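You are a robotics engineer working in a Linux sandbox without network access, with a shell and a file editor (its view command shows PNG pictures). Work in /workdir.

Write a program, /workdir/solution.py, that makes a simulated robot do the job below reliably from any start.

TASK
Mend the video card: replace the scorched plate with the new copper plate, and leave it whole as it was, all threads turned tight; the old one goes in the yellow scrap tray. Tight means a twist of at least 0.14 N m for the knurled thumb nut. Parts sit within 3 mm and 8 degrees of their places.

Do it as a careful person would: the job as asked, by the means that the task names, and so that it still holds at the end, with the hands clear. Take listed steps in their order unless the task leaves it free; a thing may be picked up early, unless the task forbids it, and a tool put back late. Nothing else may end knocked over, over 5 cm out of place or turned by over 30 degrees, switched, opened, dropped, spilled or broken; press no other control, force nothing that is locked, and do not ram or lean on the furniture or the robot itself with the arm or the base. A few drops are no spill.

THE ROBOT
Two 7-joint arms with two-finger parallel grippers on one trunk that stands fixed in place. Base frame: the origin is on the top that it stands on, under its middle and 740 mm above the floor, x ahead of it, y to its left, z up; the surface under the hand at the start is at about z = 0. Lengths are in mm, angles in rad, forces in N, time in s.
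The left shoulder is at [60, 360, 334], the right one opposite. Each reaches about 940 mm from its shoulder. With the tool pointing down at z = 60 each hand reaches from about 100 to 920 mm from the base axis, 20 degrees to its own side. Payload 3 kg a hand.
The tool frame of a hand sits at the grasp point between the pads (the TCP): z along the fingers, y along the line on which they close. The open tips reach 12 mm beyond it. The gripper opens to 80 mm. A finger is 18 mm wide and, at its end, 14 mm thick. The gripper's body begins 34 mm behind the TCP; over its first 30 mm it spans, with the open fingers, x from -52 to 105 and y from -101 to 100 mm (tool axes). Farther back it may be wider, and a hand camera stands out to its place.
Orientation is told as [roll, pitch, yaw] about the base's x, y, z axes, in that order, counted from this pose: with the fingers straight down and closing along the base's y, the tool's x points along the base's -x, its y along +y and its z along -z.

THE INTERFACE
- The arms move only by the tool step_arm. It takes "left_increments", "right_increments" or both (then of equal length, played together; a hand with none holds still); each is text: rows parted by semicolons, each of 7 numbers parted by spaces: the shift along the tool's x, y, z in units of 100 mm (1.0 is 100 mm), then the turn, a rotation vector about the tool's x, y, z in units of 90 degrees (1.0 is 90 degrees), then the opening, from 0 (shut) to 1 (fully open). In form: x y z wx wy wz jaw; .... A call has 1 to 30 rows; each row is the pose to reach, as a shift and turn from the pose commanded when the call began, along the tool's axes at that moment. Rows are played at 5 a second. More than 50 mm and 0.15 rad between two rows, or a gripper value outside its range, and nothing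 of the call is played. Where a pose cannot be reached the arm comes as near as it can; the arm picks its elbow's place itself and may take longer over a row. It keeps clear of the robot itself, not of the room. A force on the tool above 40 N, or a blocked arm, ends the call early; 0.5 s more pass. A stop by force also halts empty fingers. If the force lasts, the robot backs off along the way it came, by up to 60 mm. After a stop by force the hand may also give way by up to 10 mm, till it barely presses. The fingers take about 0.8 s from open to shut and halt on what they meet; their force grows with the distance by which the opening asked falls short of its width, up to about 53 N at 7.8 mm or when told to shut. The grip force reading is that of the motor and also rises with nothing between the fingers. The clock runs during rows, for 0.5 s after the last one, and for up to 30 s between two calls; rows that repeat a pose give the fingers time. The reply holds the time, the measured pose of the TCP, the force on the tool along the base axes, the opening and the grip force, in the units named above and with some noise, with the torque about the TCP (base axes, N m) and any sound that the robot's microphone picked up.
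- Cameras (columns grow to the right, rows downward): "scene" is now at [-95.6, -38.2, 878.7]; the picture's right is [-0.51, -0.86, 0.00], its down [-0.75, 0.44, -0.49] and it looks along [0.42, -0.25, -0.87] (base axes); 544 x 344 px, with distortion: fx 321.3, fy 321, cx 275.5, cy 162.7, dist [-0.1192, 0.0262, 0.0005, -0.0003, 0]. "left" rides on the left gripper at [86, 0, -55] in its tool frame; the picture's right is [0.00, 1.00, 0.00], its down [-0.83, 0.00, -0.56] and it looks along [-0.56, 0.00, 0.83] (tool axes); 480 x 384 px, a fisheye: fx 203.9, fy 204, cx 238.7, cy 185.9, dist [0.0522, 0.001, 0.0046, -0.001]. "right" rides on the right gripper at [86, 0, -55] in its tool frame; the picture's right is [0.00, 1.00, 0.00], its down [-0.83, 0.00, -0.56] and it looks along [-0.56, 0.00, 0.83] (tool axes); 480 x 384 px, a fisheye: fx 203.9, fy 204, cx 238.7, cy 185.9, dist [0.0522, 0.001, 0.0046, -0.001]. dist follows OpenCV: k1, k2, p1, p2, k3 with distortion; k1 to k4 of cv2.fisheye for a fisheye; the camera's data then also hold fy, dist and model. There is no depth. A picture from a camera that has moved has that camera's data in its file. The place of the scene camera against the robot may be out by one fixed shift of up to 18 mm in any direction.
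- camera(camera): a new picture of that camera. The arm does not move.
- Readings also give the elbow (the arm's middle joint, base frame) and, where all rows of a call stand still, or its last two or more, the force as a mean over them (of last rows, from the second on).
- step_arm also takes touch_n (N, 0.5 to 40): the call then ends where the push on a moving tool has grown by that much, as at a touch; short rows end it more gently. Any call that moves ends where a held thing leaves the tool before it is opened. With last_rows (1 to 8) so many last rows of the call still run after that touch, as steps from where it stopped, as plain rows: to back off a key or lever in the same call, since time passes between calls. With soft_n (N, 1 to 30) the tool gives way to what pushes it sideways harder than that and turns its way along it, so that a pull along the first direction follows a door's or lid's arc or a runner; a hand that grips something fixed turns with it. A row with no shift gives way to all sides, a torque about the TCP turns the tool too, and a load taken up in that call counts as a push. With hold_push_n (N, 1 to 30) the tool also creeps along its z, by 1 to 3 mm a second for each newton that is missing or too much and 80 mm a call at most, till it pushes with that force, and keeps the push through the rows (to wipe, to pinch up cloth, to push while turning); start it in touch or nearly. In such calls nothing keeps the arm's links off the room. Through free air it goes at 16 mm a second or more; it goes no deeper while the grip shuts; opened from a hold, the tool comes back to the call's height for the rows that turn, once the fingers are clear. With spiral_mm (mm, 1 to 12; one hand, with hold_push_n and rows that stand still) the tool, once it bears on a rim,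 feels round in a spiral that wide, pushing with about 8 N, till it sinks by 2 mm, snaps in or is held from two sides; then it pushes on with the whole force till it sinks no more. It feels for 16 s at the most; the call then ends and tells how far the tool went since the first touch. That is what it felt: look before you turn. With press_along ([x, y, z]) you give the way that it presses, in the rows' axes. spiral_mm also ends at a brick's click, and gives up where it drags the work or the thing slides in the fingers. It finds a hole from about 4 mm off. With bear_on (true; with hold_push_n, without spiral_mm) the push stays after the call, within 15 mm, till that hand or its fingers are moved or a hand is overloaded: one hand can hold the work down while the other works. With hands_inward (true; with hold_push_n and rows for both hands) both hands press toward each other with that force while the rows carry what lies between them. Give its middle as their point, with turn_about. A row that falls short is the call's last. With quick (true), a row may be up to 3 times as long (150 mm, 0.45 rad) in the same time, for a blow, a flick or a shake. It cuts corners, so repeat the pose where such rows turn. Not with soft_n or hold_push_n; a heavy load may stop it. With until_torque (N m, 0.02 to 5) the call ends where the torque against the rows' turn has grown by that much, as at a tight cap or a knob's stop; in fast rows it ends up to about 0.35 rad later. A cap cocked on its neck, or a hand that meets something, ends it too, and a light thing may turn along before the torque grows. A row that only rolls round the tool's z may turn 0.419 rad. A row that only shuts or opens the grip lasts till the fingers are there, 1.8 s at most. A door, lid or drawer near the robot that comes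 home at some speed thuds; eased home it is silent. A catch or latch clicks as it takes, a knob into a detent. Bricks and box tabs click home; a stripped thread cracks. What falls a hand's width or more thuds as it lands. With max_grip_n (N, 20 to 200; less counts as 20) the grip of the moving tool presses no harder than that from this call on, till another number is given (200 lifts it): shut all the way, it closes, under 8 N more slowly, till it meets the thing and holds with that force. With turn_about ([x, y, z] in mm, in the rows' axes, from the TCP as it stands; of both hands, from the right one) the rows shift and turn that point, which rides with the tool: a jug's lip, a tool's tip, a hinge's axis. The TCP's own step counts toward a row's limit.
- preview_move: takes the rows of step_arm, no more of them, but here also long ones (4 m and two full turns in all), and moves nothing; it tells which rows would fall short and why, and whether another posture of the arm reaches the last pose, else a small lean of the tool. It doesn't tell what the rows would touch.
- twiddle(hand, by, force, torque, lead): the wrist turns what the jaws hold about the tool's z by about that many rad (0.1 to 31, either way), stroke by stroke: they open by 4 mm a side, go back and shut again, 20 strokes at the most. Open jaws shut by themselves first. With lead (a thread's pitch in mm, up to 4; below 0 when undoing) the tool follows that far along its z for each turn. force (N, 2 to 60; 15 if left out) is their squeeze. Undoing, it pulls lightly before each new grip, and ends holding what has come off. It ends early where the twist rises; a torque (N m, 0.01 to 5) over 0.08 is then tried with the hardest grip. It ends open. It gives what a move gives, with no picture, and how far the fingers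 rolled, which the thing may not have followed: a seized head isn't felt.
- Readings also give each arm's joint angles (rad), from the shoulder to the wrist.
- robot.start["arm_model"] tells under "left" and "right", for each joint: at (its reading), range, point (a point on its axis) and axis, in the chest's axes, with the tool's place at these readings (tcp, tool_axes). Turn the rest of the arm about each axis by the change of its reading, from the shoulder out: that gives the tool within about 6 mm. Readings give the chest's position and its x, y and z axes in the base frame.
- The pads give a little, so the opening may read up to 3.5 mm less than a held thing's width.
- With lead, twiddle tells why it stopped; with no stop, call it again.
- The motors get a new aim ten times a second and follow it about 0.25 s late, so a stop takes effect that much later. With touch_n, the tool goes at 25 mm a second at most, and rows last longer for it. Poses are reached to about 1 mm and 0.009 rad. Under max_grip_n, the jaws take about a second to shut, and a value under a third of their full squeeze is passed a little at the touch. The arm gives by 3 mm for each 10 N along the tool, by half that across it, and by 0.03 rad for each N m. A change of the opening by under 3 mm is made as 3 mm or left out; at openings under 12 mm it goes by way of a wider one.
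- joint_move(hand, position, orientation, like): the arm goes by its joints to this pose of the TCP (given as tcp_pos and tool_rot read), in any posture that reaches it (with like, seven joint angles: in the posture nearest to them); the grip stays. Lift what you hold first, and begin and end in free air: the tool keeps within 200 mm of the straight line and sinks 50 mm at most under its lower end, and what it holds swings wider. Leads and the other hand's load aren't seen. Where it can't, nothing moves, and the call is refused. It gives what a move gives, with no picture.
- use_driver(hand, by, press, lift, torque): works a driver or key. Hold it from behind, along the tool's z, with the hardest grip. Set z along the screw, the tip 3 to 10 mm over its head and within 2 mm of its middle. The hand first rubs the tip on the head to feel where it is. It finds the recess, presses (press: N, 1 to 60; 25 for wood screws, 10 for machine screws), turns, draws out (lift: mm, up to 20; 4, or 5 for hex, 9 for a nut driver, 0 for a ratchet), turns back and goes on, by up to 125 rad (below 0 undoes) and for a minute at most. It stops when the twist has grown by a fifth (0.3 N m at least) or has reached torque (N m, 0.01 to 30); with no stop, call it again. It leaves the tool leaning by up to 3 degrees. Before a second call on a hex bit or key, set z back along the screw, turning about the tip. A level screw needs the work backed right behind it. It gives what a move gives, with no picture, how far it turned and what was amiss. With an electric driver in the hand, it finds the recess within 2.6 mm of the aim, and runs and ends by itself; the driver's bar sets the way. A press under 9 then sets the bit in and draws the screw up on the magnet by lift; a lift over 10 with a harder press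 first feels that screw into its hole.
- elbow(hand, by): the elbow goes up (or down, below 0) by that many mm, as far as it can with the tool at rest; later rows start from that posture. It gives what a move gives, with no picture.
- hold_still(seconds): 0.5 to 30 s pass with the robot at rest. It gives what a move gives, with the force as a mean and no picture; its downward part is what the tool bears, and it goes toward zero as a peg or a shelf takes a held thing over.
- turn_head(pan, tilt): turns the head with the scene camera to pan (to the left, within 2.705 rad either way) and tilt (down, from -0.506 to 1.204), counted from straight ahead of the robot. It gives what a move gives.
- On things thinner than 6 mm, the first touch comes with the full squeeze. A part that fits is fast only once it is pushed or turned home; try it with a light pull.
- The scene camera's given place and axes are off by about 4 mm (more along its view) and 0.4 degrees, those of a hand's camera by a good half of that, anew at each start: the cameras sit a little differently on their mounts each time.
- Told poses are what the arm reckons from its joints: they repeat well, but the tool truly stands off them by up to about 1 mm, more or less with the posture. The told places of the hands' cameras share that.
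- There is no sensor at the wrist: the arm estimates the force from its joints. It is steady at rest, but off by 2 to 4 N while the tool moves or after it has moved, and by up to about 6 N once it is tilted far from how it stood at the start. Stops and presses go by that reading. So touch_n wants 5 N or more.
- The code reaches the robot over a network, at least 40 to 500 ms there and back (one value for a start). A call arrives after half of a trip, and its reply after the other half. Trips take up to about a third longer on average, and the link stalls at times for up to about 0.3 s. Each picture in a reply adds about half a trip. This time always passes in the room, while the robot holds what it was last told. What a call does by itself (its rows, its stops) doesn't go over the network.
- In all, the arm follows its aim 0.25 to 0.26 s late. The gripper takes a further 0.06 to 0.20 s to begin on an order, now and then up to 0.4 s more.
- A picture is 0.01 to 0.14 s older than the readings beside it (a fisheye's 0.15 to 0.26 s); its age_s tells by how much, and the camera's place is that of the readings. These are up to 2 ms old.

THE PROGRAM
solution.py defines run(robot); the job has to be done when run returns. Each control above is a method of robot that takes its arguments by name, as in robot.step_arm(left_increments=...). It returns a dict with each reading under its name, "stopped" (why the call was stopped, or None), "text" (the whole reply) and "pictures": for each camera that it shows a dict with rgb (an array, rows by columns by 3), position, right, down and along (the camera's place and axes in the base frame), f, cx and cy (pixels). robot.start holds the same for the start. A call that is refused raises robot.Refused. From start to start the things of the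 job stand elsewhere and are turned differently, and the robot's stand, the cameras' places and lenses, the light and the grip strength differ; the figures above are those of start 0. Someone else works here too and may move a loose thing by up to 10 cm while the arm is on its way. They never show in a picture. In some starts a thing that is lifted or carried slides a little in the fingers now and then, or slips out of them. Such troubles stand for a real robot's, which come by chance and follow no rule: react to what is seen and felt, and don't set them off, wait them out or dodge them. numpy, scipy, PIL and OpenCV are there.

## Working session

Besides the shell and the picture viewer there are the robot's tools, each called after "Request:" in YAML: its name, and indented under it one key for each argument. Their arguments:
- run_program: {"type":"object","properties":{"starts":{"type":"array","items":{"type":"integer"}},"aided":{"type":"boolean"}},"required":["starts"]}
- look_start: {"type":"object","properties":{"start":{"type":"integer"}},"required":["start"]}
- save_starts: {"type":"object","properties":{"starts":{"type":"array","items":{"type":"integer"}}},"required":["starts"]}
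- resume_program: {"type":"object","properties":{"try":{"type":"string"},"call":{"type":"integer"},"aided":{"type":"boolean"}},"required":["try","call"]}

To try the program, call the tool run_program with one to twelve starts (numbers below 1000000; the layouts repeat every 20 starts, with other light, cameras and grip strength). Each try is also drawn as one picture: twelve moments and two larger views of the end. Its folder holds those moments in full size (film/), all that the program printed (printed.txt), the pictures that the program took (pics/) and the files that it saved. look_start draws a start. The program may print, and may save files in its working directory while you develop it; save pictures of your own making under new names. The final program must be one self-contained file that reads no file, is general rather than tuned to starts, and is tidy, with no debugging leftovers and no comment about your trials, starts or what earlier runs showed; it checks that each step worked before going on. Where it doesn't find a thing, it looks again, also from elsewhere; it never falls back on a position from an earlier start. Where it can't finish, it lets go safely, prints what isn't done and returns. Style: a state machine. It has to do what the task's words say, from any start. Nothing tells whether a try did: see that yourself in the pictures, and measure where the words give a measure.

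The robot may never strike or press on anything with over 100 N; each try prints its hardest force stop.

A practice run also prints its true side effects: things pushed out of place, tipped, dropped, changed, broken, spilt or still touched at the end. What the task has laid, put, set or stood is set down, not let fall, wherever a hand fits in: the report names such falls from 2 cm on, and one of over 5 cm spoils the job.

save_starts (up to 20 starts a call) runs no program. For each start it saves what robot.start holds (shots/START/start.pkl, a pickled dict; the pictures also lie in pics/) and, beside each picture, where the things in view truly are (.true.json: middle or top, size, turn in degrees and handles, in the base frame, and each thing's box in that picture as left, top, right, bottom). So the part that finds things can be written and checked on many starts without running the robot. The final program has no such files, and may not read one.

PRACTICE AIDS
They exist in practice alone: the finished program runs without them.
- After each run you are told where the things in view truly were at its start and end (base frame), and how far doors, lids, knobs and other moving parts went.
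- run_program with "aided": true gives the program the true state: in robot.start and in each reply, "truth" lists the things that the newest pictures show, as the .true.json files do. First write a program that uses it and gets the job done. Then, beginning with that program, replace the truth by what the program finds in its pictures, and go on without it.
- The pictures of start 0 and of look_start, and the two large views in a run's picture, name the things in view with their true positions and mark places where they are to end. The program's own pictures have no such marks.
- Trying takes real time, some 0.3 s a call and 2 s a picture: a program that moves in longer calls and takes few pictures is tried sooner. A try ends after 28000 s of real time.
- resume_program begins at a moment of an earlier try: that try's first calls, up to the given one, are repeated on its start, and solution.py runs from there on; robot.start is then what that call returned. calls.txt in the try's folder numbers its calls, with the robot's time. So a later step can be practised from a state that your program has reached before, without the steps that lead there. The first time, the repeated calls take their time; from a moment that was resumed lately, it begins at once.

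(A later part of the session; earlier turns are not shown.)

```bash
cd /workdir; cat src/60_handling.py
```

```text
# ----------------------------------------------------------------------------- looking round and handling parts

OVERVIEW_HEIGHT = 325.0
HAND_UNDERSIDE = np.vstack([grid((-30, 0, 30), np.linspace(-100, 100, 9), -34).reshape(-1, 3),
                            grid((-9, 9), (-40, -20, 20, 40), 12).reshape(-1, 3), [(87, 0, -41), (105, 0, -41)]])
DETOURS = [(0, 0), (4, 60), (4, -60), (8, 130), (8, -130)]
FIRM_HOLD = 2.5
STRAINING_TWIST = 0.6
RIM_DEPTH = 3.5
FINGER_ROOM = 2.4
STEEPEST_TOOL = 1.3
NUT_LIFT = 15.0
THREAD_PITCH = 0.7
FLAT_ANGLE = math.pi / 4
CORNER_CLIMB = 0.8
TURNING_GAP = 32.0
TURNINGS = [(0, 5, 0.0), (1, 4, 0.0), (3, 3, 0.0), (7, 2, 0.0), (10, 2, 0.2), (10, 2, -0.2),
            (17, 1, 0.0), (19, 1, 0.25), (19, 1, -0.25)]  # (cost, flats in a stroke, pitch)


def underside_with(part, grip):
    """The lowest points of the hand and of the part that it holds, in the tool's frame."""
    return np.vstack([HAND_UNDERSIDE, carry(inv(grip), part.kind.underside)])


def squared(held, grip):
    """How a part sits once the pads have shut on it: they leave it only its shift and turn in their plane."""
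    off = held @ grip
    return pose(off[:3, 3] * (1, 0, 1), turn_of(off) * (0, 1, 0)) @ inv(grip)


class Handling:
    """The working arm's skills: to look round, and to pick up, carry, set down, insert and turn parts."""

    def __init__(self, arm, room):
        self.arm, self.room = arm, room
        self.carried = None
        self.held, self.width, self.least_width = np.eye(4), 0.0, 0.0
        self.misses = []
        self.pocket = np.eye(4)
        self.chance = np.random.default_rng(0)
        self.variety = 0.0

    def varied(self, options):
        """Options by their cost, which after a trouble is shaken a little so that the next try differs."""
        return cheapest_first((cost + self.variety * self.chance.random(), *rest) for cost, *rest in options)

    def look_round(self, centre, height):
        """Views of a point from above it, or as near as the arm gets, with the hand turned four ways."""
        arm, options = self.arm, []
        yaw, offsets = yaw_of(arm.tool @ FINGERS_DOWN), (0, -40, 40, -90, 90, -150, 150)
        for x, y, turn, lift in itertools.product(offsets, offsets, (0, -1, 1), (0, 50)):
            tool = level(centre[0] + x, centre[1] + y, height + lift, yaw + turn) @ FINGERS_DOWN
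            options.append((math.hypot(x, y) * 25 / height + abs(turn) + lift / 5, [tool], None))
        arm.get_ready(self.varied(options), wanted=3)
        arm.set_jaw(80)
        views, stand = [arm.look()], arm.joints
        for turn in (1, 2, 3, -1, -2, -3):
            posture = stand + np.eye(7)[6] * turn * 1.35 * np.sign(stand[6] + 0.8)
            if len(views) < 4 and self.room.slack(arm.hand, posture, travelling=True) > 0 and arm.travel(posture):
                arm.set_jaw(80)
                views.append(arm.look())
        return views

    def is_at_pocket(self, tool):
        return gap(self.pocket, tool)[0] < 22

    def clears_rim(self, tool):
        """The plate's pocket has notches for the fingers in two sides; elsewhere they must stay above its rim."""
        local = inv(self.pocket) @ tool
        tips = carry(local, [(-9, 0, 12), (9, 0, 12)])
        return not self.is_at_pocket(tool) or abs(local[1, 1]) > 0.9 or tips[:, 2].min() > -RIM_DEPTH

    def may_end_at(self, tool):
        return self.clears_rim(tool) and tilt_of(tool) < STEEPEST_TOOL

    def opening_for(self, part, place, grip):
        """The widest opening that leaves the fingers room round a part, and how much room that is."""
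        width = part.kind.width_in(grip)
        openings = (part.kind.opening + width - part.kind.size[1], width + 10, width + 6)
        rooms = [min(self.room.finger_room(self.arm.hand, place @ grip, opening, part.name), (opening - width) / 2, 4)
                 for opening in openings]
        best = np.argmax(np.round(rooms, 1))
        return openings[best], rooms[best]

    def taking_cost(self, part, place, grip):
        """What speaks against taking a part there with a grip; inf if it can't be done. Troubles make it bolder."""
        hand, tool = self.arm.hand, place @ grip
        if not self.clears_rim(tool) or self.room.hand_slack([tool])[0] <= 0:
            return math.inf
        want = max(0.0, FINGER_ROOM - self.opening_for(part, place, grip)[1])
        misses = sum(np.less(gap(tool, missed), (4, 0.1)).all() for missed in self.misses)
        if misses > 2 or want > FINGER_ROOM + min(1.0, self.variety / 8):
            return math.inf
        return 8 * want + 14 * misses if self.room.can_reach(hand, way_up(hand, tool)[::-1]) else math.inf

    def takes_easily(self, part, place, grip):
        return self.room.hand_slack([place @ grip])[0] > 2 * AMPLE_SLACK and self.taking_cost(part, place, grip) < 5

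    def choices(self, part, grips, targets, start=None):
        """Grips and targets that the hand has room for, as (cost, want of room, grip, target, first and last pose)."""
        for grip_cost, grip in grips:
            first = part.place @ grip if start is None else start
            grip_cost += self.taking_cost(part, part.place, grip) if start is None else 0.0
            if grip_cost == math.inf:
                continue
            lasts = [target @ grip for _, target in targets]
            for (target_cost, target), last, slack in zip(targets, lasts, self.room.hand_slack(lasts)):
                want = max(0.0, AMPLE_SLACK - slack)
                if slack > (0 if start is None else -4) and self.may_end_at(last):
                    yield grip_cost + target_cost + want + 3 * gap(first, last)[1], want, grip, target, first, last

    def skims(self, part, grips, targets, start=None):
        """The ways to bring a part low over the table, from where it lies or from a tool's pose that holds it."""
        room, hand = self.room, self.arm.hand
        choices = [(cost + detour_cost, detour, *rest) for cost, *rest in self.choices(part, grips, targets, start)
                   for detour_cost, detour in DETOURS]
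        for cost, detour, want, grip, target, first, last in self.varied(choices)[:2500]:
            chord = last[:2, 3] - first[:2, 3]
            aside = np.array([-chord[1], chord[0]]) * detour / max(norm(chord), 60)
            way = room.skim([first, shifted(blend(first, last, 0.5), *aside), last], underside_with(part, grip))
            if room.tall_slack(carry_each(way, carry(inv(grip), part.kind.body)), -2.0).min() > 0:
                lead_in = way_up(hand, first)[::-1] if start is None else [first]
                yield cost - want, lead_in + way + way_up(hand, last), (grip, target, way)

    def way_down(self, part, grip, tool):
        """Poses from the height of travel down to a tool's; near the table they keep a held part straight."""
        above = self.room.skim([tool], underside_with(part, grip))[0]
        rise = TRAVEL_HEIGHT - above[2, 3]
        return [raised(self.arm.hand, above, rise * share) for share in (1, 0.6, 0.3) if rise > 0] + [above, tool]

    def can_come_down(self, part, grip, tool):
        with self.room.carrying(part.kind, grip):
            return self.room.can_reach(self.arm.hand, self.way_down(part, grip, tool))

    def grips_for(self, part, targets):
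        """The grips with which a part can come down on one of the targets."""
        return [grip for _, grip in part.kind.grips
                if any(self.may_end_at(target @ grip) and self.can_come_down(part, grip, target @ grip)
                       for _, target in targets)]

    def lifts(self, part, grips, targets):
        """The ways to lift a part high, with grips that can come down on a target from there."""
        usable = []
        for cost, _, grip, target, first, last in self.varied(self.choices(part, grips, targets))[:600]:
            if not any(grip is known for known in usable) and self.can_come_down(part, grip, last):
                usable.append(grip)
                lead_in = way_up(self.arm.hand, first)[:0:-1]
                yield cost, lead_in + self.way_down(part, grip, first)[::-1], (grip, target, None)

    def confirm(self, part, within=7.0):
        """Looks whether a part lies where it is thought to, and notes its exact place."""
        place, quality = part.kind.fit([self.arm.look()], part.place)
        distance, angle = gap(place, part.place)
        if quality < part.kind.sure or distance > within or angle > 0.15:
            raise Trouble(f'the {part.name} is not where it was')
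        if distance > part.kind.blur:
            part.place = place

    def straddle(self, part, grip):
        """From above a part, brings the open fingers round it. A first touch may be just a swing of the reading."""
        arm, kind = self.arm, part.kind
        arm.hover(part.place @ grip, kind.depth + 22, jaw=kind.opening / 80, rest=2)
        self.confirm(part)
        target, self.width = part.place @ grip, kind.width_in(grip)
        self.least_width = min(self.width, kind.size[1]) - 5
        opening = self.opening_for(part, part.place, grip)[0]
        arm.hover(target, kind.depth + 10, jaw=opening / 80, rest=3 * (opening != kind.opening))
        if not any(arm.hover(target, 0, speed=15, rest=1, touch_n=7) for _ in range(2)):
            self.misses.append(target)
            raise Trouble(f'the fingers met something at the {part.name}')
        arm.settle(target, close=0.5)

    def holds(self):
        return self.least_width < self.arm.width < self.width + 0.8

    def shut_on(self, part):
        """Shuts the fingers on a part; where they meet the pocket's rim, they try a little higher."""
        arm, opening = self.arm, self.arm.width
        for _ in range(4):
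            if arm.shut():
                if not self.is_at_pocket(arm.tool) or arm.width < self.width - 0.1:
                    break
            arm.set_jaw(opening)
            arm.move(shifted(arm.aim, z=0.6), rest=2)
        if not self.holds():
            self.misses.append(arm.aim)
            arm.set_jaw(opening)
            raise Trouble(f'the fingers missed the {part.name}')

    def fetch(self, part, targets, spare=False):
        """Picks a part up with a grip that lets it be brought to one of the targets; gives how far it slid."""
        arm, grips = self.arm, part.kind.grips + part.kind.spare_grips * spare
        self.room.low.pop(part.name, None)
        try:
            try:
                grip = arm.get_ready(self.skims(part, grips, targets))[0]
            except NoWay:
                grip = arm.get_ready(self.lifts(part, grips, targets))[0]
            self.straddle(part, grip)
            self.shut_on(part)
        finally:
            part.put(part.place)
        if arm.width < self.width - 5:  # the pads have turned it into line with them
            grip = min((plain for _, plain in part.kind.grips), key=lambda plain: gap(plain, grip)[1])
        return self.take_hold(part, grip)

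    def take_hold(self, part, grip):
        """Notes how a part that the fingers have shut on sits, and lifts it; gives how far it slid."""
        self.held = squared(inv(self.arm.tool) @ part.place, grip)
        self.carried, part.fitted = part, False
        del self.room.low[part.name]
        return self.lift()

    def clear_pose(self):
        """The pose straight above the tool's in which the held part is clear of what is round it."""
        return self.room.skim([self.arm.aim], underside_with(self.carried, inv(self.held)))[0]

    def lift(self):
        """Lifts the held part clear, or lets it be if it is caught; gives how far it slid."""
        arm, part, start = self.arm, self.carried, self.arm.aim
        arm.move(self.clear_pose(), speed=25, rest=1, touch_n=14, max_grip_n=FULL_GRIP)
        if arm.stopped and self.holds():
            arm.lower(arm.aim[2, 3] - start[2, 3] + 1)
            self.release()
            raise Trouble(f'the {part.name} does not come away')
        self.check_hold()
        return self.slide()

    def check_hold(self):
        part = self.carried
        part.place = self.arm.tool @ self.held
        if not self.holds():
            self.carried = None
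            raise Trouble(f'the {part.name} slipped out of the fingers')

    def hanging(self):
        """How the held part would sit had it slid down to the fingers' tips."""
        return inv(self.arm.tool) @ shifted(self.arm.tool @ self.held, z=-self.carried.kind.depth)

    def allow_for(self, held):
        """Notes that the held part sits otherwise, and lifts it straight up till it is clear again."""
        self.held = held
        self.arm.move(self.clear_pose(), speed=25, rest=2)
        self.check_hold()

    def slide(self):
        """Looks at the held part and notes how it sits; gives how far it has slid, inf where that doesn't show."""
        kind = self.carried.kind
        place, quality = kind.fit_held(self.arm.look(), self.arm.tool @ self.held)
        held = squared(inv(self.arm.tool) @ place, inv(self.held))
        slid = norm(carry(held, kind.underside) - carry(self.held, kind.underside), axis=-1).max()
        if quality < kind.sure or gap(held, self.held)[0] > kind.depth:
            held, slid = self.hanging(), math.inf
        if slid > FIRM_HOLD:
            self.allow_for(held)
        return slid

    def bring(self, targets):
        """Carries the held part to above one of the targets, and gives that."""
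        arm, part, grip = self.arm, self.carried, inv(self.held)
        try:
            _, target, way = arm.way_on(self.skims(part, [(0, grip)], targets, arm.aim))
        except NoWay:
            arm.rise()
            self.check_hold()
            ways = ((cost, self.way_down(part, grip, target @ grip) + way_up(arm.hand, target @ grip), target)
                    for cost, target in targets if self.may_end_at(target @ grip))
            try:
                with self.room.carrying(part.kind, grip):
                    target = arm.get_ready(self.varied(ways))
            finally:
                self.check_hold()
            way = self.room.skim([target @ grip], underside_with(part, grip))
        arrived = arm.move(*way, speed=110, rest=2)
        self.check_hold()
        if not arrived:
            self.allow_for(self.hanging())
            raise Trouble(f'the {part.name} was held up on its way')
        return target

    def height_over(self, target):
        return (self.arm.tool @ self.held)[2, 3] - target[2, 3]

    def set_down(self, target):
        """Lowers the held part till it stands on something, and lets go."""
        arm = self.arm
        height = self.height_over(target)
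        touched = arm.lower(max(height + 15, arm.aim[2, 3] - 5), 6, free=height - 10)
        self.check_hold()
        if not touched or self.height_over(target) > 11:
            self.room.low[f'blocked {len(self.room.low)}'] = Box(target, self.carried.kind.size)
            raise Trouble(f'the {self.carried.name} did not come to stand')
        self.release()

    def open_fingers(self):
        """Opens the fingers clear of whatever may be between them."""
        if self.arm.jaw * 80 < self.width + 5:
            self.arm.set_jaw(max(self.arm.width, self.width) + 8)

    def release(self):
        arm, part = self.arm, self.carried
        part.put(arm.tool @ self.held)
        self.carried = None
        arm.set_jaw(part.kind.opening)
        arm.rise(speed=70, rest=2)

    def insert(self, target, entry, play, squeeze=FULL_GRIP):
        """Lowers the held part into a seat that begins so high above its target; if it isn't home, lifts it out."""
        arm, part = self.arm, self.carried
        ready = shifted(target, z=entry + 4) @ inv(self.held)
        arm.move(shifted(ready, z=4), ready, speed=40, rest=1, touch_n=7, max_grip_n=squeeze)
        arm.settle(ready, lever=part.kind.size[0] / 2)
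        if not arm.lower(min(entry + 8, 12)):
            arm.lower(entry - 4, free=entry - 18)
        self.check_hold()
        if self.height_over(target) > play:
            arm.feel_round(3 + min(self.variety / 8, 2))
            if abs(arm.twist) > STRAINING_TWIST:
                arm.give_way()
                arm.lower(4)
            self.check_hold()
        if self.height_over(target) > play:
            self.lift()
            raise Trouble(f'the {part.name} does not go into its place')

    def take_up_turning(self, nut, way):
        """Brings the open fingers round a nut with the most room to turn; gives the grip and the stroke."""
        options = []
        for (cost, flats, pitch), yaw in itertools.product(TURNINGS, np.linspace(0, 2 * math.pi, 48, endpoint=False)):
            grip, stroke = grip_pose(yaw, NUT.depth, 0, pitch), way * flats * FLAT_ANGLE
            tool = nut.place @ grip
            turning = [tool] + rolled(tool, stroke)
            want = max(0.0, AMPLE_SLACK - self.room.hand_slack(turning).min())
            turning = turning[:-1:2] + turning[-1:]
            path = way_up(self.arm.hand, tool)[:0:-1] + turning + turning[-2::-1]
            way_off = turning[1:] + way_up(self.arm.hand, shifted(turning[-1], z=NUT_LIFT)) if way < 0 else []
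            options.append((cost + want, path + way_off, (grip, stroke)))
        grip, stroke = self.arm.get_ready(self.varied(options))
        self.straddle(nut, grip)
        return grip, stroke

    def rolled_from(self, start, stroke):
        """How far the tool stands from the start of a stroke, clockwise."""
        return wrap(yaw_of(start) - yaw_of(self.arm.aim) - stroke / 2) + stroke / 2

    def turn(self, nut, start, stroke, squeeze):
        """Shuts the fingers on a nut and turns it as far as its thread leads.

        Gives the start of the next stroke, moved to where the nut has drawn the hand, and whether this one was whole.
        The nut draws it only along the line on which the fingers close.
        """
        arm, top = self.arm, nut.place[2, 3]
        rise = np.clip(top - stroke * THREAD_PITCH / (2 * math.pi), NUT_TOP, NUT_LOOSE_TOP) - top
        tools = [start] + rolled(start, stroke, rise)
        if squeeze == FULL_GRIP:
            arm.play([(start, 0.0)], max_grip_n=SOFT_GRIP)
        whole = arm.play([(tool, 0.0) for tool in tools + tools[-1:]], max_grip_n=squeeze)
        if whole and not self.holds():
            raise Trouble(f'the fingers missed the {nut.name}')
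        rise *= np.clip(self.rolled_from(start, stroke) / stroke, 0, 1)
        nut.put(shifted(nut.place, z=rise))
        closing = arm.tool[:2, 1]
        drawn = closing * np.clip(0.4 * (arm.tool - start)[:2, 3] @ closing, -0.6, 0.6)
        return shifted(start, *drawn, rise), whole

    def twist_withstood(self, start, stroke, squeeze):
        """Makes a stroke in small steps; gives the twist that the nut stands fast against, or 0 if it turns along.

        A nut that stands fast spreads the fingers as the pads climb its corners, and there the twist is greatest.
        Its reading is noisy and drifts, so it is a mean, counted from the reading with open fingers.
        """
        arm, widths, twists = self.arm, [], []
        angles = np.linspace(0, stroke, 1 + math.ceil(stroke / TURN_STEP))[1:]
        arm.play([(start, 0.0)], max_grip_n=SOFT_GRIP)
        for tools in [[start] * 3] + [rolled(start, angle)[-1:] for angle in angles]:
            if not arm.play([(tool, 0.0) for tool in tools], max_grip_n=squeeze):
                break
            widths.append(arm.width)
            twists.append(arm.twist)
        arm.set_jaw(TURNING_GAP)
        spread, twists = np.diff(widths), np.array(twists[1:]) - arm.twist
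        self.wind_back(start, stroke)
        climbing = spread > 0.15
        return twists[climbing].mean() if spread[climbing].sum() > CORNER_CLIMB else 0.0

    def wind_back(self, start, stroke):
        """Opens the fingers and rolls back to the start of a stroke."""
        for _ in range(3):
            tools = [self.arm.aim] + rolled(start, self.rolled_from(start, stroke))[::-1] + [start]
            if self.arm.play([(tool, TURNING_GAP / 80) for tool in tools]):
                return
        raise Trouble('the hand was held up at the nut')
```

```bash
cd /workdir; cat src/70_job.py
```

```text
# ----------------------------------------------------------------------------- the job

MOST_TROUBLES_IN_A_STEP = 12
MOST_TROUBLES = 30
MOST_TURNS = 14
TIGHT_TWIST = 0.2
TURNING_GRIP = 32
HARDEST_TURNING_GRIP = 40
LONGEST_SLIDE = 15.0
QUARTER_TURN_COST = 15.0


class State(enum.Enum):
    SURVEY = 'find the card, the tray and the copper plate'
    UNDO_NUT = 'undo the thumb nuts'
    PARK_NUT = 'take the thumb nuts off'
    PARK_COOLER = 'take the shroud and the heat sink off'
    SCRAP_OLD_PLATE = 'put the scorched plate in the tray'
    FIT_NEW_PLATE = 'fit the copper plate'
    SEAT_COOLER = 'put the heat sink and the shroud back'
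    SET_NUT = 'put the thumb nuts back'
    TIGHTEN_NUT = 'turn the thumb nuts tight'
    INSPECT = 'check the card'
    RECOVER = 'put things right after a trouble'
    DONE = 'done'


PUTTING_STATES = (State.SCRAP_OLD_PLATE, State.FIT_NEW_PLATE, State.SEAT_COOLER, State.SET_NUT)


class Job:
    """The state machine. A state's method does one step and checks it; what is known then gives the next state."""

    def __init__(self, robot):
        self.robot, self.room = robot, Room()
        self.arms = {hand: Arm(robot, hand, self.room) for hand in SIDE}
        self.hand = Handling(self.arms['right'], self.room)
        self.card, self.views = None, []
        self.shroud = Part('shroud', self.room, SHROUD, TIPPED_SHROUD, OVERTURNED_SHROUD)
        self.sink = Part('heat sink', self.room, SINK)
        self.old_plate = Part('scorched plate', self.room, OLD_PLATE)
        self.new_plate = Part('copper plate', self.room, NEW_PLATE)
        self.tray = Part('tray', self.room, TRAY)
        self.nuts = [Part(name, self.room, NUT, LYING_NUT) for name in ('first nut', 'second nut')]
        self.surveyed = self.inspected = False
        self.step, self.part = State.SURVEY, None
        self.trouble, self.troubles, self.moved = None, [], None

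    @property
    def arm(self):
        return self.hand.arm

    def on_card(self, z, along=0.0):
        return self.card @ level(along, 0, z)

    def is_on_stud(self, nut):
        return nut is not self.hand.carried and nut.is_at(shifted(nut.home, z=2), 8)

    def next_step(self):
        """The state that comes next, and the part that it deals with."""
        if not self.surveyed:
            return State.SURVEY, None
        if not self.new_plate.fitted:
            for nut in self.nuts:
                if not nut.is_parked():
                    return (State.UNDO_NUT if self.is_on_stud(nut) else State.PARK_NUT), nut
            for part in (self.shroud, self.sink):
                if not part.is_parked():
                    return State.PARK_COOLER, part
            if not self.old_plate.fitted:
                return State.SCRAP_OLD_PLATE, self.old_plate
            return State.FIT_NEW_PLATE, self.new_plate
        for part in (self.sink, self.shroud):
            if not part.fitted:
                return State.SEAT_COOLER, part
        for nut in reversed(self.nuts):
            if not nut.tight:
                return (State.TIGHTEN_NUT if self.is_on_stud(nut) else State.SET_NUT), nut
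        return (State.DONE if self.inspected else State.INSPECT), None

    def troubles_in_step(self):
        return self.troubles.count((self.step, self.part))

    def run(self):
        state = self.step
        while state is not State.DONE:
            self.hand.variety = 4.0 * self.troubles_in_step()
            try:
                getattr(self, state.name.lower())()
            except (Trouble, self.robot.Refused) as trouble:
                print(f'Trouble at "{state.value}": {trouble}.')
                self.troubles.append((self.step, self.part))
                if self.troubles_in_step() > MOST_TROUBLES_IN_A_STEP or len(self.troubles) > MOST_TROUBLES:
                    break
                self.trouble, state = trouble, State.RECOVER
            else:
                self.step, self.part = self.next_step()
                state = self.step
        self.let_go()
        steps = list(State)
        left = [later.value for later in steps[steps.index(self.step):steps.index(State.RECOVER)]]
        print('Not done: ' + '; '.join(left) + '.' if left else 'The card is mended.')

    def let_go(self):
        """Sets down what the hand may still hold, and takes the hand away."""
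        hand, arm = self.hand, self.arm
        with contextlib.suppress(Trouble, self.robot.Refused):
            if hand.carried is not None:
                self.lay_aside(self.parking_spots(hand.carried))
        with contextlib.suppress(Trouble, self.robot.Refused):
            if hand.carried is not None:
                arm.lower(arm.aim[2, 3] - 12, 6)
                hand.release()
            hand.open_fingers()
            arm.stand_by()

    # ---- finding things

    def use(self, hand):
        """Makes one arm the working one, with the other out of its way."""
        self.arms[other(hand)].stand_by()
        self.hand.arm = self.arms[hand]

    def head_views(self):
        yield View(self.robot.camera(camera='scene')['pictures']['scene'])
        for arm in self.arms.values():
            arm.stand_by()
        for pan, tilt in ((0, 1.2), (-0.9, 1.1), (0.9, 1.1), (0, 0.8), (-1.8, 1.1), (1.8, 1.1)):
            self.robot.turn_head(pan=pan, tilt=tilt)
            yield View(self.robot.camera(camera='scene')['pictures']['scene'])

    def calibrate(self, views, place):
        """Corrects the working camera's mount from views of the shroud; gives that one's pose, or None."""
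        place, quality, shift = fit_outline(views, SHROUD, redness, place, calibrate=True)
        if quality < 0.7:
            return None
        self.arm.lens_shift = shift
        return place

    def calibrate_closely(self, views):
        """Adds views from near to those from high up; gives the shroud's pose as the near ones show it."""
        near = self.hand.look_round(self.shroud.place[:3, 3], TRAVEL_HEIGHT + 5)
        place = self.calibrate(views + near, self.shroud.place)
        if place is None:
            raise Trouble('the shroud does not show clearly')
        self.arm.calibrated = True
        return fit_outline(near, SHROUD, redness, place, reach=4.0)[0]

    def change_hands(self, part):
        """Lets the other arm go on if it can reach a part."""
        hand, room = self.arm.hand, self.room_at_rest()
        ways = (way_up(other(hand), part.place @ grip)[::-1] for _, grip in part.kind.grips)
        if not any(room.can_reach(other(hand), way) for way in ways):
            return
        self.use(other(hand))
        try:
            if not self.arm.calibrated:
                self.calibrate_closely(self.hand.look_round(self.shroud.place[:3, 3], OVERVIEW_HEIGHT))
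        except Trouble:
            self.use(hand)

    def overview(self, hand, spot):
        """Looks down on a spot with one hand; gives the card's pose if it lies there."""
        self.use(hand)
        self.views = self.hand.look_round(spot, OVERVIEW_HEIGHT)
        for guess in list(SHROUD.guesses(self.views, spot, SHROUD_TOP, 200)):
            place = self.calibrate(self.views, guess)
            if place is not None:
                return at_height(place, 0)
        return None

    def find_card(self):
        for head_view in self.head_views():
            for spot in red_patches(head_view)[:1]:
                card = self.overview(min(SIDE, key=lambda hand: norm(spot - shoulder(hand))), spot)
                if card is not None:
                    return card
        raise Trouble('the card is not to be seen')

    def room_at_rest(self):
        """The room with nothing low on the table and the arms out of each other's way."""
        room = copy.copy(self.room)
        room.low, room.joints = {}, {side: REST for side in SIDE}
        return room

    def ease(self, hand):
        """How well an arm reaches the places of the job."""
        room = self.room_at_rest()
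        parts = [self.sink, self.new_plate, self.old_plate, *self.nuts]
        reached = [np.mean([room.can_stand(hand, part.place @ grip) for _, grip in part.kind.grips]) for part in parts]
        reached.append(np.mean([room.can_stand(hand, self.tray.place @ grip) for _, grip in OLD_PLATE.grips]))
        return float(np.log(np.array(reached) + 0.001).sum()) + (0.5 if hand == self.arm.hand else 0.0)

    def note_card(self, card):
        self.card = card
        self.room.work = carry(card, (40, -100, 0))[:2]
        self.room.low.update(card_solids(card))
        self.shroud.begin_at(self.on_card(SHROUD_TOP))
        self.sink.begin_at(self.on_card(FAN_TOP))
        self.old_plate.begin_at(self.on_card(SEAT_TOP))
        self.hand.pocket = self.old_plate.home
        for nut, end in zip(self.nuts, (1, -1)):
            nut.begin_at(self.on_card(NUT_TOP, end * STUD_SPACING))

    def may_lie_at(self, part, kind, place):
        """Whether a part could rest on something there, and no twin of it does."""
        points = carry(place, kind.body)
        under = max(solid.top * (solid.ground_distance(points).min() < 3) for solid in self.room.pieces(part.name))
        taken = part in self.nuts and any(nut.is_at(place, 18) for nut in self.nuts if nut is not part)
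        return -5 < points[:, 2].min() < under + 8 and not taken

    def sightings(self, part, views, near, reach):
        """The kinds and poses in which views show a part round a pose, the likeliest first.

        It is taken to lie flat at a height that is known unless another pose fits clearly better.
        """
        def fitted(kind, start, spread, doubt):
            place, quality = kind.fit(views, start, spread)
            return doubt + 0.1 * gap(place, near)[0] / reach - quality, quality, kind, place

        def distinct(fits):
            fits = cheapest_first(fits)
            return [fit for i, fit in enumerate(fits) if all(gap(fit[3], better[3])[0] > 30 for better in fits[:i])]

        def plausible(fits):
            return [fit for fit in fits if fit[1] > fit[2].sure and self.may_lie_at(part, *fit[2:])]

        fits = []
        for kind in part.kinds:
            starts = [level(*near[:3, 3], yaw_of(near))] + [part.home] * int(gap(part.home, near)[0] < reach + 40)
            for z in {round(near[2, 3]), kind.size[2], kind.size[2] + BOARD_TOP, round(part.home[2, 3])}:
                starts += kind.guesses(views, near[:3, 3], z, reach)
            fits += [fitted(kind, start, LYING_FLAT, 0.0) for start in starts]
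            fits += [fitted(kind, start, LEVEL_ANYWHERE, 0.05) for start in starts]
        for kind in part.kinds[::-1] * 2:
            if not any(fit[1] > CLEAR_FIT - 0.05 for fit in plausible(fits)):
                rough = distinct(fit for fit in fits if fit[2] is kind and fit[1] > 0.15)[:3]
                fits += [fitted(kind, fit[3] @ rest, ANY_POSE, 0.12) for fit in rough for rest in kind.rests]
        return [fit[2:] for fit in distinct(plausible(fits))]

    def likely_places(self, part):
        """Where a part was last, then where it shows from high up."""
        yield part.place
        for centre in (part.place, self.card):
            views = self.hand.look_round(centre[:2, 3], OVERVIEW_HEIGHT)
            yield from [place for _, place in self.sightings(part, views, part.place, 400)[:3]]

    def locate(self, part):
        """Looks for a part till it shows from near. On its stud or on the table, that tells more than the views do."""
        for near in self.likely_places(part):
            views = self.hand.look_round(near[:2, 3], 150)
            for kind, found in self.sightings(part, views, near, 70)[:1]:
                ways = [way for _, way in any_way_round(kind, [(0, found)])]
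                place = min(ways, key=lambda way: gap(way, part.place)[1])
                flat = level(*place[:3, 3], yaw_of(place))
                over_table = all(piece.ground_distance(place[:3, 3]) > 0 for piece in self.room.pieces(part.name))
                if kind is NUT and norm(place[:2, 3] - part.home[:2, 3]) < 4:
                    place = at_height(part.home, np.clip(place[2, 3], NUT_TOP, NUT_LOOSE_TOP))
                elif over_table and place[2, 3] < kind.size[2] + 4 and tilt_of(place) < (0.04 if kind.is_long else 0.1):
                    place = kind.fit(views, at_height(flat, kind.size[2]))[0]
                elif tilt_of(place) < 0.04:
                    place = flat
                elif kind is LYING_NUT:
                    place = unrolled(place)
                part.kind = kind
                part.put(place)
                return
        raise Trouble(f'the {part.name} is not to be seen')

    def parking_spots(self, part):
        """Free places on the table for a part, as (cost, pose)."""
        step, kind = 5, part.kind
        offsets = np.arange(-510, 511, step)
        ground = carry(self.card, grid(offsets, offsets))
        free = (np.nan_to_num(colour_at(self.views, bare, ground)).max(0) > 0.5).astype(np.uint8)
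        free = cv2.distanceTransform(cv2.morphologyEx(free, cv2.MORPH_CLOSE, np.ones((5, 5))), cv2.DIST_L2, 5) * step
        for solid in [solid for name, solid in self.room.low.items() if name != part.name] + self.room.tall:
            free = np.minimum(free, solid.ground_distance(ground))
        cells = np.argwhere(norm(ground - self.card[:3, 3], axis=-1)[::3, ::3] < 400) * 3
        where = ground[cells[:, 0], cells[:, 1]]
        reach = norm((where - shoulder(self.arm.hand))[:, :2], axis=-1)
        effort = (norm(where - part.place[:3, 3], axis=-1) / 30 + np.maximum(np.abs(reach - 430) - 170, 0) / 8
                  + np.maximum(110 - self.room.tall_slack(where[:, None] + (0, 0, 90), 0), 0) / 5)
        spots = []
        for yaw in np.arange(0, max(kind.period, 0.1), math.pi / 6):
            under = cells[:, None] + np.round(carry(level(0, 0, 0, yaw), kind.underside)[:, 1::-1] / step).astype(int)
            least = free[under[..., 0], under[..., 1]].min(-1)
            cost = np.where(least < 25, np.inf, effort + np.maximum(60 - least, 0) / 4)
            for _ in range(9 if kind.period else 16):
                best = cost.argmin()
                if np.isfinite(cost[best]):
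                    spots.append((cost[best], level(*where[best, :2], kind.size[2], yaw_of(self.card) + yaw)))
                    cost[norm(where - where[best], axis=-1) < 55] = np.inf
        if not spots:
            raise Trouble('there is no free place on the table')
        cheapest = min(cost for cost, _ in spots)
        return any_way_round(kind, [(cost - cheapest, spot) for cost, spot in spots])

    def seats(self, part):
        """The poses in which a part is where it has to end, as (cost, pose)."""
        if part is self.old_plate:
            floor = at_height(self.tray.place, TRAY_FLOOR + OLD_PLATE.size[2])
            return any_way_round(OLD_PLATE, [(0, floor), (2, floor @ level(0, 0, 0, math.pi / 4))])
        if part is self.new_plate:
            ways = any_way_round(NEW_PLATE, [(0, self.old_plate.home)])
            return [(QUARTER_TURN_COST * (gap(seat, part.home)[1] > math.pi / 4), seat) for _, seat in ways]
        if part in self.nuts:
            seats = any_way_round(NUT, [(0, at_height(part.home, NUT_LOOSE_TOP))])
            return [(cost, seat @ KNOB_IN_NUT) for cost, seat in seats] if part.kind is LYING_NUT else seats
        return [(0, part.home)]

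    # ---- the states

    def survey(self):
        self.room.work = None
        for arm in self.arms.values():
            arm.rise(OVERVIEW_HEIGHT + 20)
        card = self.find_card()
        tray = TRAY.find(self.views, card[:3, 3], TRAY.size[2], 450)
        plate = NEW_PLATE.find(self.views, card[:3, 3], HOLDER_TOP, 420)
        if tray is None or plate is None:
            raise Trouble('the tray or the copper plate is not to be seen')
        if (inv(card) @ tray)[1, 3] < 0:
            card = card @ level(0, 0, 0, math.pi)
        leaflet = find_leaflet(self.views, card)
        if leaflet is None:
            raise Trouble('the leaflet is not to be seen')
        self.room.tall = leaflet_solids(leaflet)
        self.tray.begin_at(tray)
        self.new_plate.begin_at(plate)
        self.room.low['holder'] = holder_solid(self.views, plate)
        self.note_card(card)
        best = max(SIDE, key=self.ease)
        if best != self.arm.hand and self.overview(best, card[:3, 3]) is None:
            raise Trouble('the other hand does not see the card')
        self.note_card(at_height(self.calibrate_closely(self.views), 0))
        self.surveyed = True

    def undo_nut(self):
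        """Ends with the nut in the hand, so that it can't catch in its thread again."""
        hand, arm, nut = self.hand, self.arm, self.part
        grip, stroke = hand.take_up_turning(nut, -1)
        start = arm.aim
        for _ in np.arange(0, MOST_TURNS, -stroke / (2 * math.pi)):
            squeeze = FULL_GRIP if nut.place[2, 3] < NUT_TOP + THREAD_PITCH else TURNING_GRIP
            start, whole = hand.turn(nut, start, stroke, squeeze)
            if whole and nut.place[2, 3] > NUT_LOOSE_TOP - 1:
                gripped, z = arm.aim, arm.tool[2, 3]
                if arm.move(shifted(gripped, z=5), speed=5, rest=1, touch_n=12) and arm.tool[2, 3] - z > 3:
                    nut.put(arm.tool @ inv(grip))
                    hand.take_hold(nut, grip)
                    return
                arm.move(gripped)
            hand.wind_back(start, stroke)
        raise Trouble('the nut does not come off')

    def lay_aside(self, spots):
        """Sets the held part down on the table and looks where it lies."""
        hand, part = self.hand, self.hand.carried
        spot = hand.bring(spots)
        hand.set_down(spot)
        part.put(level(*part.place[:2, 3], spot[2, 3], yaw_of(part.place)))
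        hand.confirm(part, 12)
        part.put(part.place)

    def keep_spot_for(self, part):
        """Marks the place where a part of the cooler is likely to be put once what lies on it is off."""
        room, low = self.room, self.room.low
        over = [self.shroud, part] + [nut for nut in self.nuts if not nut.is_parked()]
        room.low = {name: solid for name, solid in low.items() if name not in [upper.name for upper in over]}
        try:
            plans = room.plans(self.arm.hand, self.hand.skims(part, part.kind.grips, self.parking_spots(part)), 2)
        finally:
            room.low = low
        if plans:
            room.low['kept for the ' + part.name] = Box(plans[0][2][1], part.kind.size, ())

    def park(self, part, suits=lambda spot: True):
        for later in (self.sink, self.shroud):
            is_due = not (later is part or later.is_parked() or later.fitted)
            if is_due and 'kept for the ' + later.name not in self.room.low:
                self.keep_spot_for(later)
        self.room.low.pop('kept for the ' + part.name, None)
        spots = [(cost, spot) for cost, spot in self.parking_spots(part) if suits(spot)]
        if self.hand.carried is None:
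            self.hand.fetch(part, spots, spare=True)
        self.lay_aside(spots)

    def park_nut(self):
        self.park(self.part)

    def park_cooler(self):
        self.park(self.part)

    def scrap_old_plate(self):
        hand, plate = self.hand, self.old_plate
        hand.fetch(plate, self.seats(plate))
        spot = hand.bring(self.seats(plate))
        hand.confirm(self.tray, 12)
        hand.set_down(spot)
        plate.put(at_height(plate.place, spot[2, 3]))
        hand.confirm(plate, 15)
        plate.fitted = True

    def bring_over_seat(self, part):
        """Fetches a part and brings it over one of its seats, which it gives.

        A long part that has slid in the fingers shows well how it sits and is aimed anew; a small one is gripped anew.
        """
        hand, seats = self.hand, self.seats(part)
        slid = hand.fetch(part, seats)
        for _ in range(4):
            if slid > (LONGEST_SLIDE if part.kind.is_long else FIRM_HOLD):
                raise Trouble(f'the {part.name} slid in the fingers')
            seat = hand.bring(seats)
            slid = hand.slide()
            if slid <= FIRM_HOLD:
                return seat
        raise Trouble(f'the {part.name} keeps sliding in the fingers')

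    def check_seated(self, part, seat, within=3.0):
        part.put(seat)
        self.hand.confirm(part, within)
        part.fitted = True

    def as_seen(self, view, seat):
        """A seat on the bare card, shifted to where a view shows that."""
        card, quality, _ = fit_outline([view], BARE_CARD, any_colour, self.card, KNOWN_PLACE, 4.0)
        return shifted(seat, *(card - self.card)[:2, 3]) if quality > BARE_CARD.sure else seat

    def fit_new_plate(self):
        """The pocket leaves little play, so plate and card are taken from one view, whose errors then cancel."""
        hand, plate = self.hand, self.new_plate
        seat = self.bring_over_seat(plate)
        view = self.arm.look()
        seen = NEW_PLATE.fit_held(view, plate.place)[0]
        hand.held = inv(view.tool) @ shifted(plate.place, *(seen - plate.place)[:2, 3])
        hand.insert(self.as_seen(view, seat), 3, 1.5)
        hand.release()
        self.check_seated(plate, self.as_seen(self.arm.look(), seat), 2.2)

    def seat_cooler(self):
        part = self.part
        seat = self.bring_over_seat(part)
        self.hand.insert(seat, STUD_TOP - (seat[2, 3] - part.kind.size[2]), 2.0)
        self.hand.release()
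        self.check_seated(part, seat)

    def set_nut(self):
        """A soft grip lets the nut give if it catches on its stud."""
        nut = self.part
        seat = self.bring_over_seat(nut)
        self.hand.insert(seat, STUD_TOP + NUT.size[2] - NUT_LOOSE_TOP, 3.5, SOFT_GRIP)
        self.hand.release()
        if nut.kind is LYING_NUT:
            nut.kind = NUT
            nut.put(seat @ inv(KNOB_IN_NUT))
            self.locate(nut)
        else:
            self.check_seated(nut, seat)

    def tighten_nut(self):
        """Runs a nut down its thread and on, till it stands fast against a twist that is enough.

        The pads slip round the nut well before its thread would strip.
        """
        hand, nut = self.hand, self.part
        _, stroke = hand.take_up_turning(nut, 1)
        start, squeeze = self.arm.aim, TURNING_GRIP
        for _ in np.arange(0, MOST_TURNS, stroke / (2 * math.pi)):
            start, _ = hand.turn(nut, start, stroke, TURNING_GRIP)
            hand.wind_back(start, stroke)
            if nut.place[2, 3] < NUT_TOP + 0.1:
                twist = hand.twist_withstood(start, min(stroke, 2 * FLAT_ANGLE), squeeze)
                if twist > TIGHT_TWIST:
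                    print(f'The {nut.name} is tight with {twist:.2f} N m.')
                    nut.put(nut.home)
                    nut.tight = True
                    return
                squeeze = min(squeeze + 4, HARDEST_TURNING_GRIP)
        raise Trouble('the nut does not come tight')

    def inspect(self):
        views = self.hand.look_round(self.card[:3, 3], TRAVEL_HEIGHT + 15)
        for part in (*self.nuts, self.shroud):
            place, quality = part.kind.fit(views, part.home, ANY_POSE)
            if quality < part.kind.sure or norm(place[:3, 3] - part.home[:3, 3]) > 2.5:
                self.part, part.tight = part, False
                raise Trouble(f'the {part.name} does not sit as it did')
        self.inspected = True

    def work_round(self, part):
        """Where the arm has found no way with a part, it moves that to an easier place; next the other arm goes on."""
        if self.step in PUTTING_STATES and part is not self.moved:
            self.moved = part
            grips = self.hand.grips_for(part, self.seats(part))
            self.park(part, lambda spot: any(self.hand.takes_easily(part, spot, grip) for grip in grips))
        else:
            self.moved = None
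            self.change_hands(part)

    def lies_in_tray(self, part):
        corners = carry(inv(self.tray.place) @ part.place, part.kind.body)
        return np.abs(corners[:, :2]).max() < TRAY.size[0] / 2 and corners[:, 2].max() < 0

    def recover(self):
        hand, part = self.hand, self.part
        if hand.carried is not None:
            self.lay_aside(self.parking_spots(hand.carried))
        else:
            hand.open_fingers()
            if part is not None:
                self.locate(part)
        if part is self.old_plate:
            self.locate(self.tray)
            part.fitted = self.lies_in_tray(part)
        if part is not None and isinstance(self.trouble, NoWay):
            self.work_round(part)


def any_way_round(kind, targets):
    return [(cost, target @ level(0, 0, 0, yaw)) for cost, target in targets for yaw in kind.same_looks()]


def run(robot):
    Job(robot).run()
```

```bash
cd /workdir; cat src/40_arm.py; cat src/10_geometry.py
```

```text
# ----------------------------------------------------------------------------- moving an arm

REST = np.array([-1.2, -0.15, 0.0, 1.9, 0.0, 1.8, -0.8])
ROLL_STEP = 0.4
TURN_STEP = 0.14
HOP = 0.4
SOFT_GRIP = 20
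FULL_GRIP = 200
GIVE_PER_NEWTON = 0.15
GIVE_PER_TWIST = 0.03


class Trouble(Exception):
    """A step did not work out; the job looks again and tries anew."""


class NoWay(Trouble):
    """The arm can't get to where it is needed."""


class Bumped(Trouble):
    """The arm has met something on a way that seemed free."""


def rows_text(start, rows):
    """(pose, opening) rows as the robot takes them, with turns that count on past a half turn."""
    lines, before = [], np.zeros(3)
    for tool, jaw in rows:
        step = inv(start) @ tool
        turn = turn_of(step)
        axis = turn / max(norm(turn), 1e-9)
        before = min((turn, turn - 2 * math.pi * axis), key=lambda choice: norm(choice - before))
        lines.append(' '.join('%.5f' % value for value in (*step[:3, 3] / 100, *before / (math.pi / 2), jaw)))
    return '; '.join(lines)


def rolled(tool, angle, rise=0.0):
    """Close poses that turn the tool clockwise about the upright through its grasp point while it rises."""
    axis, step = (np.array([0.0, 0.0, 1.0]), ROLL_STEP) if tilt_of(tool) < 0.05 else (-tool[2, :3], TURN_STEP)
    count = math.ceil(abs(angle) / step)
    return [shifted(tool @ pose(turn=axis * angle * i / count), z=rise * i / count) for i in range(1, count + 1)]


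class Arm:
    """One arm: its readings, the pose it was last told, its camera and its moves."""

    def __init__(self, robot, hand, room):
        self.robot, self.hand, self.room = robot, hand, room
        self.take(robot.start)
        self.aim = self.tool.copy()
        self.jaw = min(1.0, self.width / 80)
        self.lens_shift, self.calibrated = np.zeros(6), False
        self.whites = [white_of(robot.start['pictures'][hand])]

    def take(self, reply):
        def reading(name):
            return np.array(reply[f'{self.hand}_{name}'], float)

        self.stopped = reply['stopped']
        self.tool = pose(reading('tcp_pos'), Rotation.from_euler('xyz', reading('tool_rot')).as_rotvec()) @ FINGERS_DOWN
        self.force = reading('mean force' if f'{self.hand}_mean force' in reply else 'force')
        self.twist = reading('moment')[2]
        self.width = float(reading('grip_width'))
        self.joints = self.room.joints[self.hand] = reading('joint angles')

    def look(self):
        picture = self.robot.camera(camera=self.hand)['pictures'][self.hand]
        if self.tool[2, 3] > UNSEEN_HEIGHT:
            self.whites.append(white_of(picture))
        return View(picture, self.lens_shift, self.tool, self.width, np.median(self.whites, 0))

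    def play(self, rows, **options):
        """Plays (pose, opening) rows; tells whether the arm got to the last one."""
        for first in range(0, len(rows), 30):
            part = rows[first:first + 30]
            self.take(self.robot.step_arm(**{self.hand + '_increments': rows_text(self.aim, part)}, **options))
            self.aim, self.jaw = part[-1]
            distance, angle = gap(self.aim, self.tool)
            if self.stopped or distance > 6 or angle > 0.06:
                self.aim = self.tool.copy()
                return False
        return True

    def move(self, *path, speed=120.0, jaw=None, rest=0, **options):
        jaw = self.jaw if jaw is None else jaw
        tools = densify([self.aim, *path], speed / 5, TURN_STEP)
        return self.play([(tool, jaw) for tool in tools + tools[-1:] * rest], **options)

    def set_jaw(self, width, **options):
        return self.play([(self.aim, min(1.0, width / 80))] * 3, **options)

    def shut(self):
        """Shuts the fingers, softly at first: if one of them meets a fixed thing early, the arm has time to give."""
        return self.set_jaw(0, max_grip_n=SOFT_GRIP) and self.set_jaw(0, max_grip_n=FULL_GRIP)

    def settle(self, target, lever=10.0, close=0.35):
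        """Corrects the aim till the tool stands at a pose that it is near, coming down on it each time."""
        for _ in range(5):
            miss = inv(self.tool) @ target
            ends = np.array([(-lever, 0, 0), (lever, 0, 0)])
            if norm((carry(miss, ends) - ends) * (1, 1, 0.6), axis=-1).max() < close:
                return
            aim = self.aim @ blend(np.eye(4), miss, 0.65)
            if not self.move(shifted(aim, z=4), aim, speed=40, rest=1):
                raise Trouble('the hand did not get to its place')

    def lower(self, depth, force=5.0, free=0.0):
        """Goes straight down till it touches, slowly after the stretch that should be free; tells whether it did."""
        for stretch, speed in ((free, 16), (depth - max(free, 0.0), 8)):
            if stretch > 0:
                self.move(shifted(self.aim, z=-stretch), speed=speed, touch_n=force)
                if self.stopped:
                    return True
        return False

    def feel_round(self, radius, force=5.0):
        """Bears down and feels round in a spiral for the opening that the held thing fits."""
        down = self.aim[2, :3] * -1
        self.play([(self.aim, self.jaw)] * 3, hold_push_n=force, spiral_mm=radius, press_along=down.tolist())
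        self.aim = self.tool.copy()

    def give_way(self):
        """Eases a strain on the tool by going where it is pushed and twisted."""
        for _ in range(3):
            x, y = self.tool[:2, 3]
            turned = level(x, y, 0, GIVE_PER_TWIST * self.twist) @ shifted(self.tool, -x, -y)
            self.move(shifted(turned, *GIVE_PER_NEWTON * self.force[:2]), rest=2)
            self.aim = self.tool.copy()

    def hover(self, tool, rise, **options):
        """Goes up or down to a height over a pose."""
        now = self.aim[2, 3] - tool[2, 3]
        rises = np.linspace(now, rise, 2 + int(abs(rise - now) / 22))[1:]
        return self.move(*(raised(self.hand, tool, height) for height in rises), **options)

    def rise(self, height=TRAVEL_HEIGHT, **options):
        if self.aim[2, 3] < height - 1:
            self.hover(self.aim, height - self.aim[2, 3], **options)

    def can_follow(self, path):
        rows = densify([self.aim, *path], 400, 1.5)
        if len(rows) > 30:
            rows = rows[:3] + rows[3:-3:math.ceil((len(rows) - 6) / 24)] + rows[-3:]
        text = rows_text(self.aim, [(tool, self.jaw) for tool in rows])
        return 'would fall short' not in self.robot.preview_move(**{self.hand + '_increments': text})['text']

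    def hop(self, joints):
        tool = tool_pose(self.hand, joints)
        angles = Rotation.from_matrix((tool @ FINGERS_DOWN)[:3, :3]).as_euler('xyz')
        try:
            self.take(self.robot.joint_move(hand=self.hand, position=tool[:3, 3].tolist(),
                                            orientation=angles.tolist(), like=joints.tolist()))
        except self.robot.Refused:
            return False
        arrived = not self.stopped and gap(tool, self.tool)[0] < 6
        self.aim = tool if arrived else self.tool.copy()
        if self.stopped:
            raise Bumped('the arm met something on its way')
        return arrived and norm(np.subtract(*link_frames([joints, self.joints])[0]), axis=-1).max() < 35

    def travel(self, goal, seeds=(0, 1, 2)):
        """Goes to a posture through free air, in hops short enough to keep to the route; tells whether it got there."""
        for seed in seeds:
            route = self.room.route(self.hand, self.joints, goal, seed)
            if route is None:
                continue
            hops = []
            for a, b in zip([self.joints] + route, route):
                count = max(1, math.ceil(np.abs((b - a) * JOINT_WEIGHTS).max() / HOP))
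                hops += [a + (b - a) * i / count for i in range(1, count + 1)]
            if all(self.hop(joints) for joints in hops):
                return True
        return False

    def stand_by(self):
        self.rise()
        return self.travel(REST)

    def get_ready(self, options, wanted=6):
        """Travels to the start of the best (cost, path, detail) option that it can follow; gives the detail.

        After one that fails it tries those in other postures first, and narrow routes last.
        """
        self.rise()
        plans, unreached = self.room.plans(self.hand, options, wanted), []
        for _ in range(min(6, len(plans))):
            posture, path, detail = plans.pop(0)
            if not self.travel(posture, seeds=(0, 1)):
                unreached.append((posture, path, detail))
            elif self.can_follow(path):
                return detail
            plans.sort(key=lambda plan: np.abs((plan[0] - posture) * JOINT_WEIGHTS).max() < 0.5)
        for posture, path, detail in unreached:
            if self.travel(posture, seeds=(2,)) and self.can_follow(path):
                return detail
        raise NoWay('the arm found no way')

    def way_on(self, options):
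        """The detail of the best option that the arm can follow as it stands."""
        for _, path, detail in self.room.plans(self.hand, options, 3, from_here=True)[:8]:
            if self.can_follow(path):
                return detail
        raise NoWay('the arm found no way on')


"""Mends a video card: swaps the scorched plate under its cooler for the new copper plate.

Lengths are in mm, angles in rad, forces in N. A pose is a 4 x 4 matrix in the base frame.
"""
import contextlib
import copy
import dataclasses
import enum
import itertools
import math

import cv2
import numpy as np
from scipy.sparse.csgraph import dijkstra
from scipy.spatial.transform import Rotation

# ----------------------------------------------------------------------------- geometry

FINGERS_DOWN = np.diag([-1.0, 1.0, -1.0, 1.0])
inv = np.linalg.inv
norm = np.linalg.norm


def wrap(angle, period=2 * math.pi):
    return (angle + period / 2) % period - period / 2


def pose(position=(0, 0, 0), turn=(0, 0, 0)):
    matrix = np.eye(4)
    matrix[:3, :3] = Rotation.from_rotvec(np.asarray(turn, float)).as_matrix()
    matrix[:3, 3] = position
    return matrix


def level(x, y, z=0.0, yaw=0.0):
    return pose((x, y, z), (0, 0, yaw))


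def shifted(matrix, x=0.0, y=0.0, z=0.0):
    return level(x, y, z) @ matrix


def at_height(matrix, z):
    return shifted(matrix, z=z - matrix[2, 3])


def yaw_of(matrix):
    return math.atan2(matrix[1, 0], matrix[0, 0])


def tilt_of(matrix):
    return math.acos(min(1.0, abs(matrix[2, 2])))


def turn_of(matrix):
    return Rotation.from_matrix(matrix[:3, :3]).as_rotvec()


def carry(matrix, points):
    """Points given in the frame of a pose, in the frame that the pose is given in."""
    return np.asarray(points, float) @ matrix[:3, :3].T + matrix[:3, 3]


def carry_each(matrices, points):
    return np.array([carry(matrix, points) for matrix in matrices])


def gap(a, b):
    """Distance and angle between two poses."""
    between = inv(a) @ b
    return norm(between[:3, 3]), norm(turn_of(between))


def blend(a, b, share):
    between = inv(a) @ b
    return a @ pose(between[:3, 3] * share, turn_of(between) * share)


def densify(path, step, turn_step):
    """The poses after the first along a path, no more than a step apart."""
    poses = []
    for a, b in zip(path, path[1:]):
        distance, angle = gap(a, b)
        count = max(1, math.ceil(distance / step - 1e-6), math.ceil(angle / turn_step - 1e-6))
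        poses += [blend(a, b, i / count) for i in range(1, count + 1)]
    return poses


def grid(xs, ys, z=0.0):
    return np.stack(np.broadcast_arrays(*np.meshgrid(xs, ys), z), -1)


class Box:
    """A solid block, given by the pose of the middle of its top and its size.

    Its pieces (x, y, z, length, width, height), smaller blocks in its frame, give its shape more closely.
    """

    def __init__(self, top, size, pieces=None):
        self.half = np.array(size, float) / 2
        self.to_box = inv(top @ level(0, 0, -self.half[2]))
        self.top = top[2, 3] + np.abs(top[2, :2]) @ self.half[:2]
        self.pieces = [self] if pieces is None else [Box(top @ level(*piece[:3]), piece[3:]) for piece in pieces]

    def distance(self, points):
        beyond = np.abs(carry(self.to_box, points)) - self.half
        return norm(np.maximum(beyond, 0), axis=-1) + np.minimum(beyond.max(-1), 0)

    def ground_distance(self, points):
        return norm(np.maximum(np.abs(carry(self.to_box, points)[..., :2]) - self.half[:2], 0), axis=-1)
```

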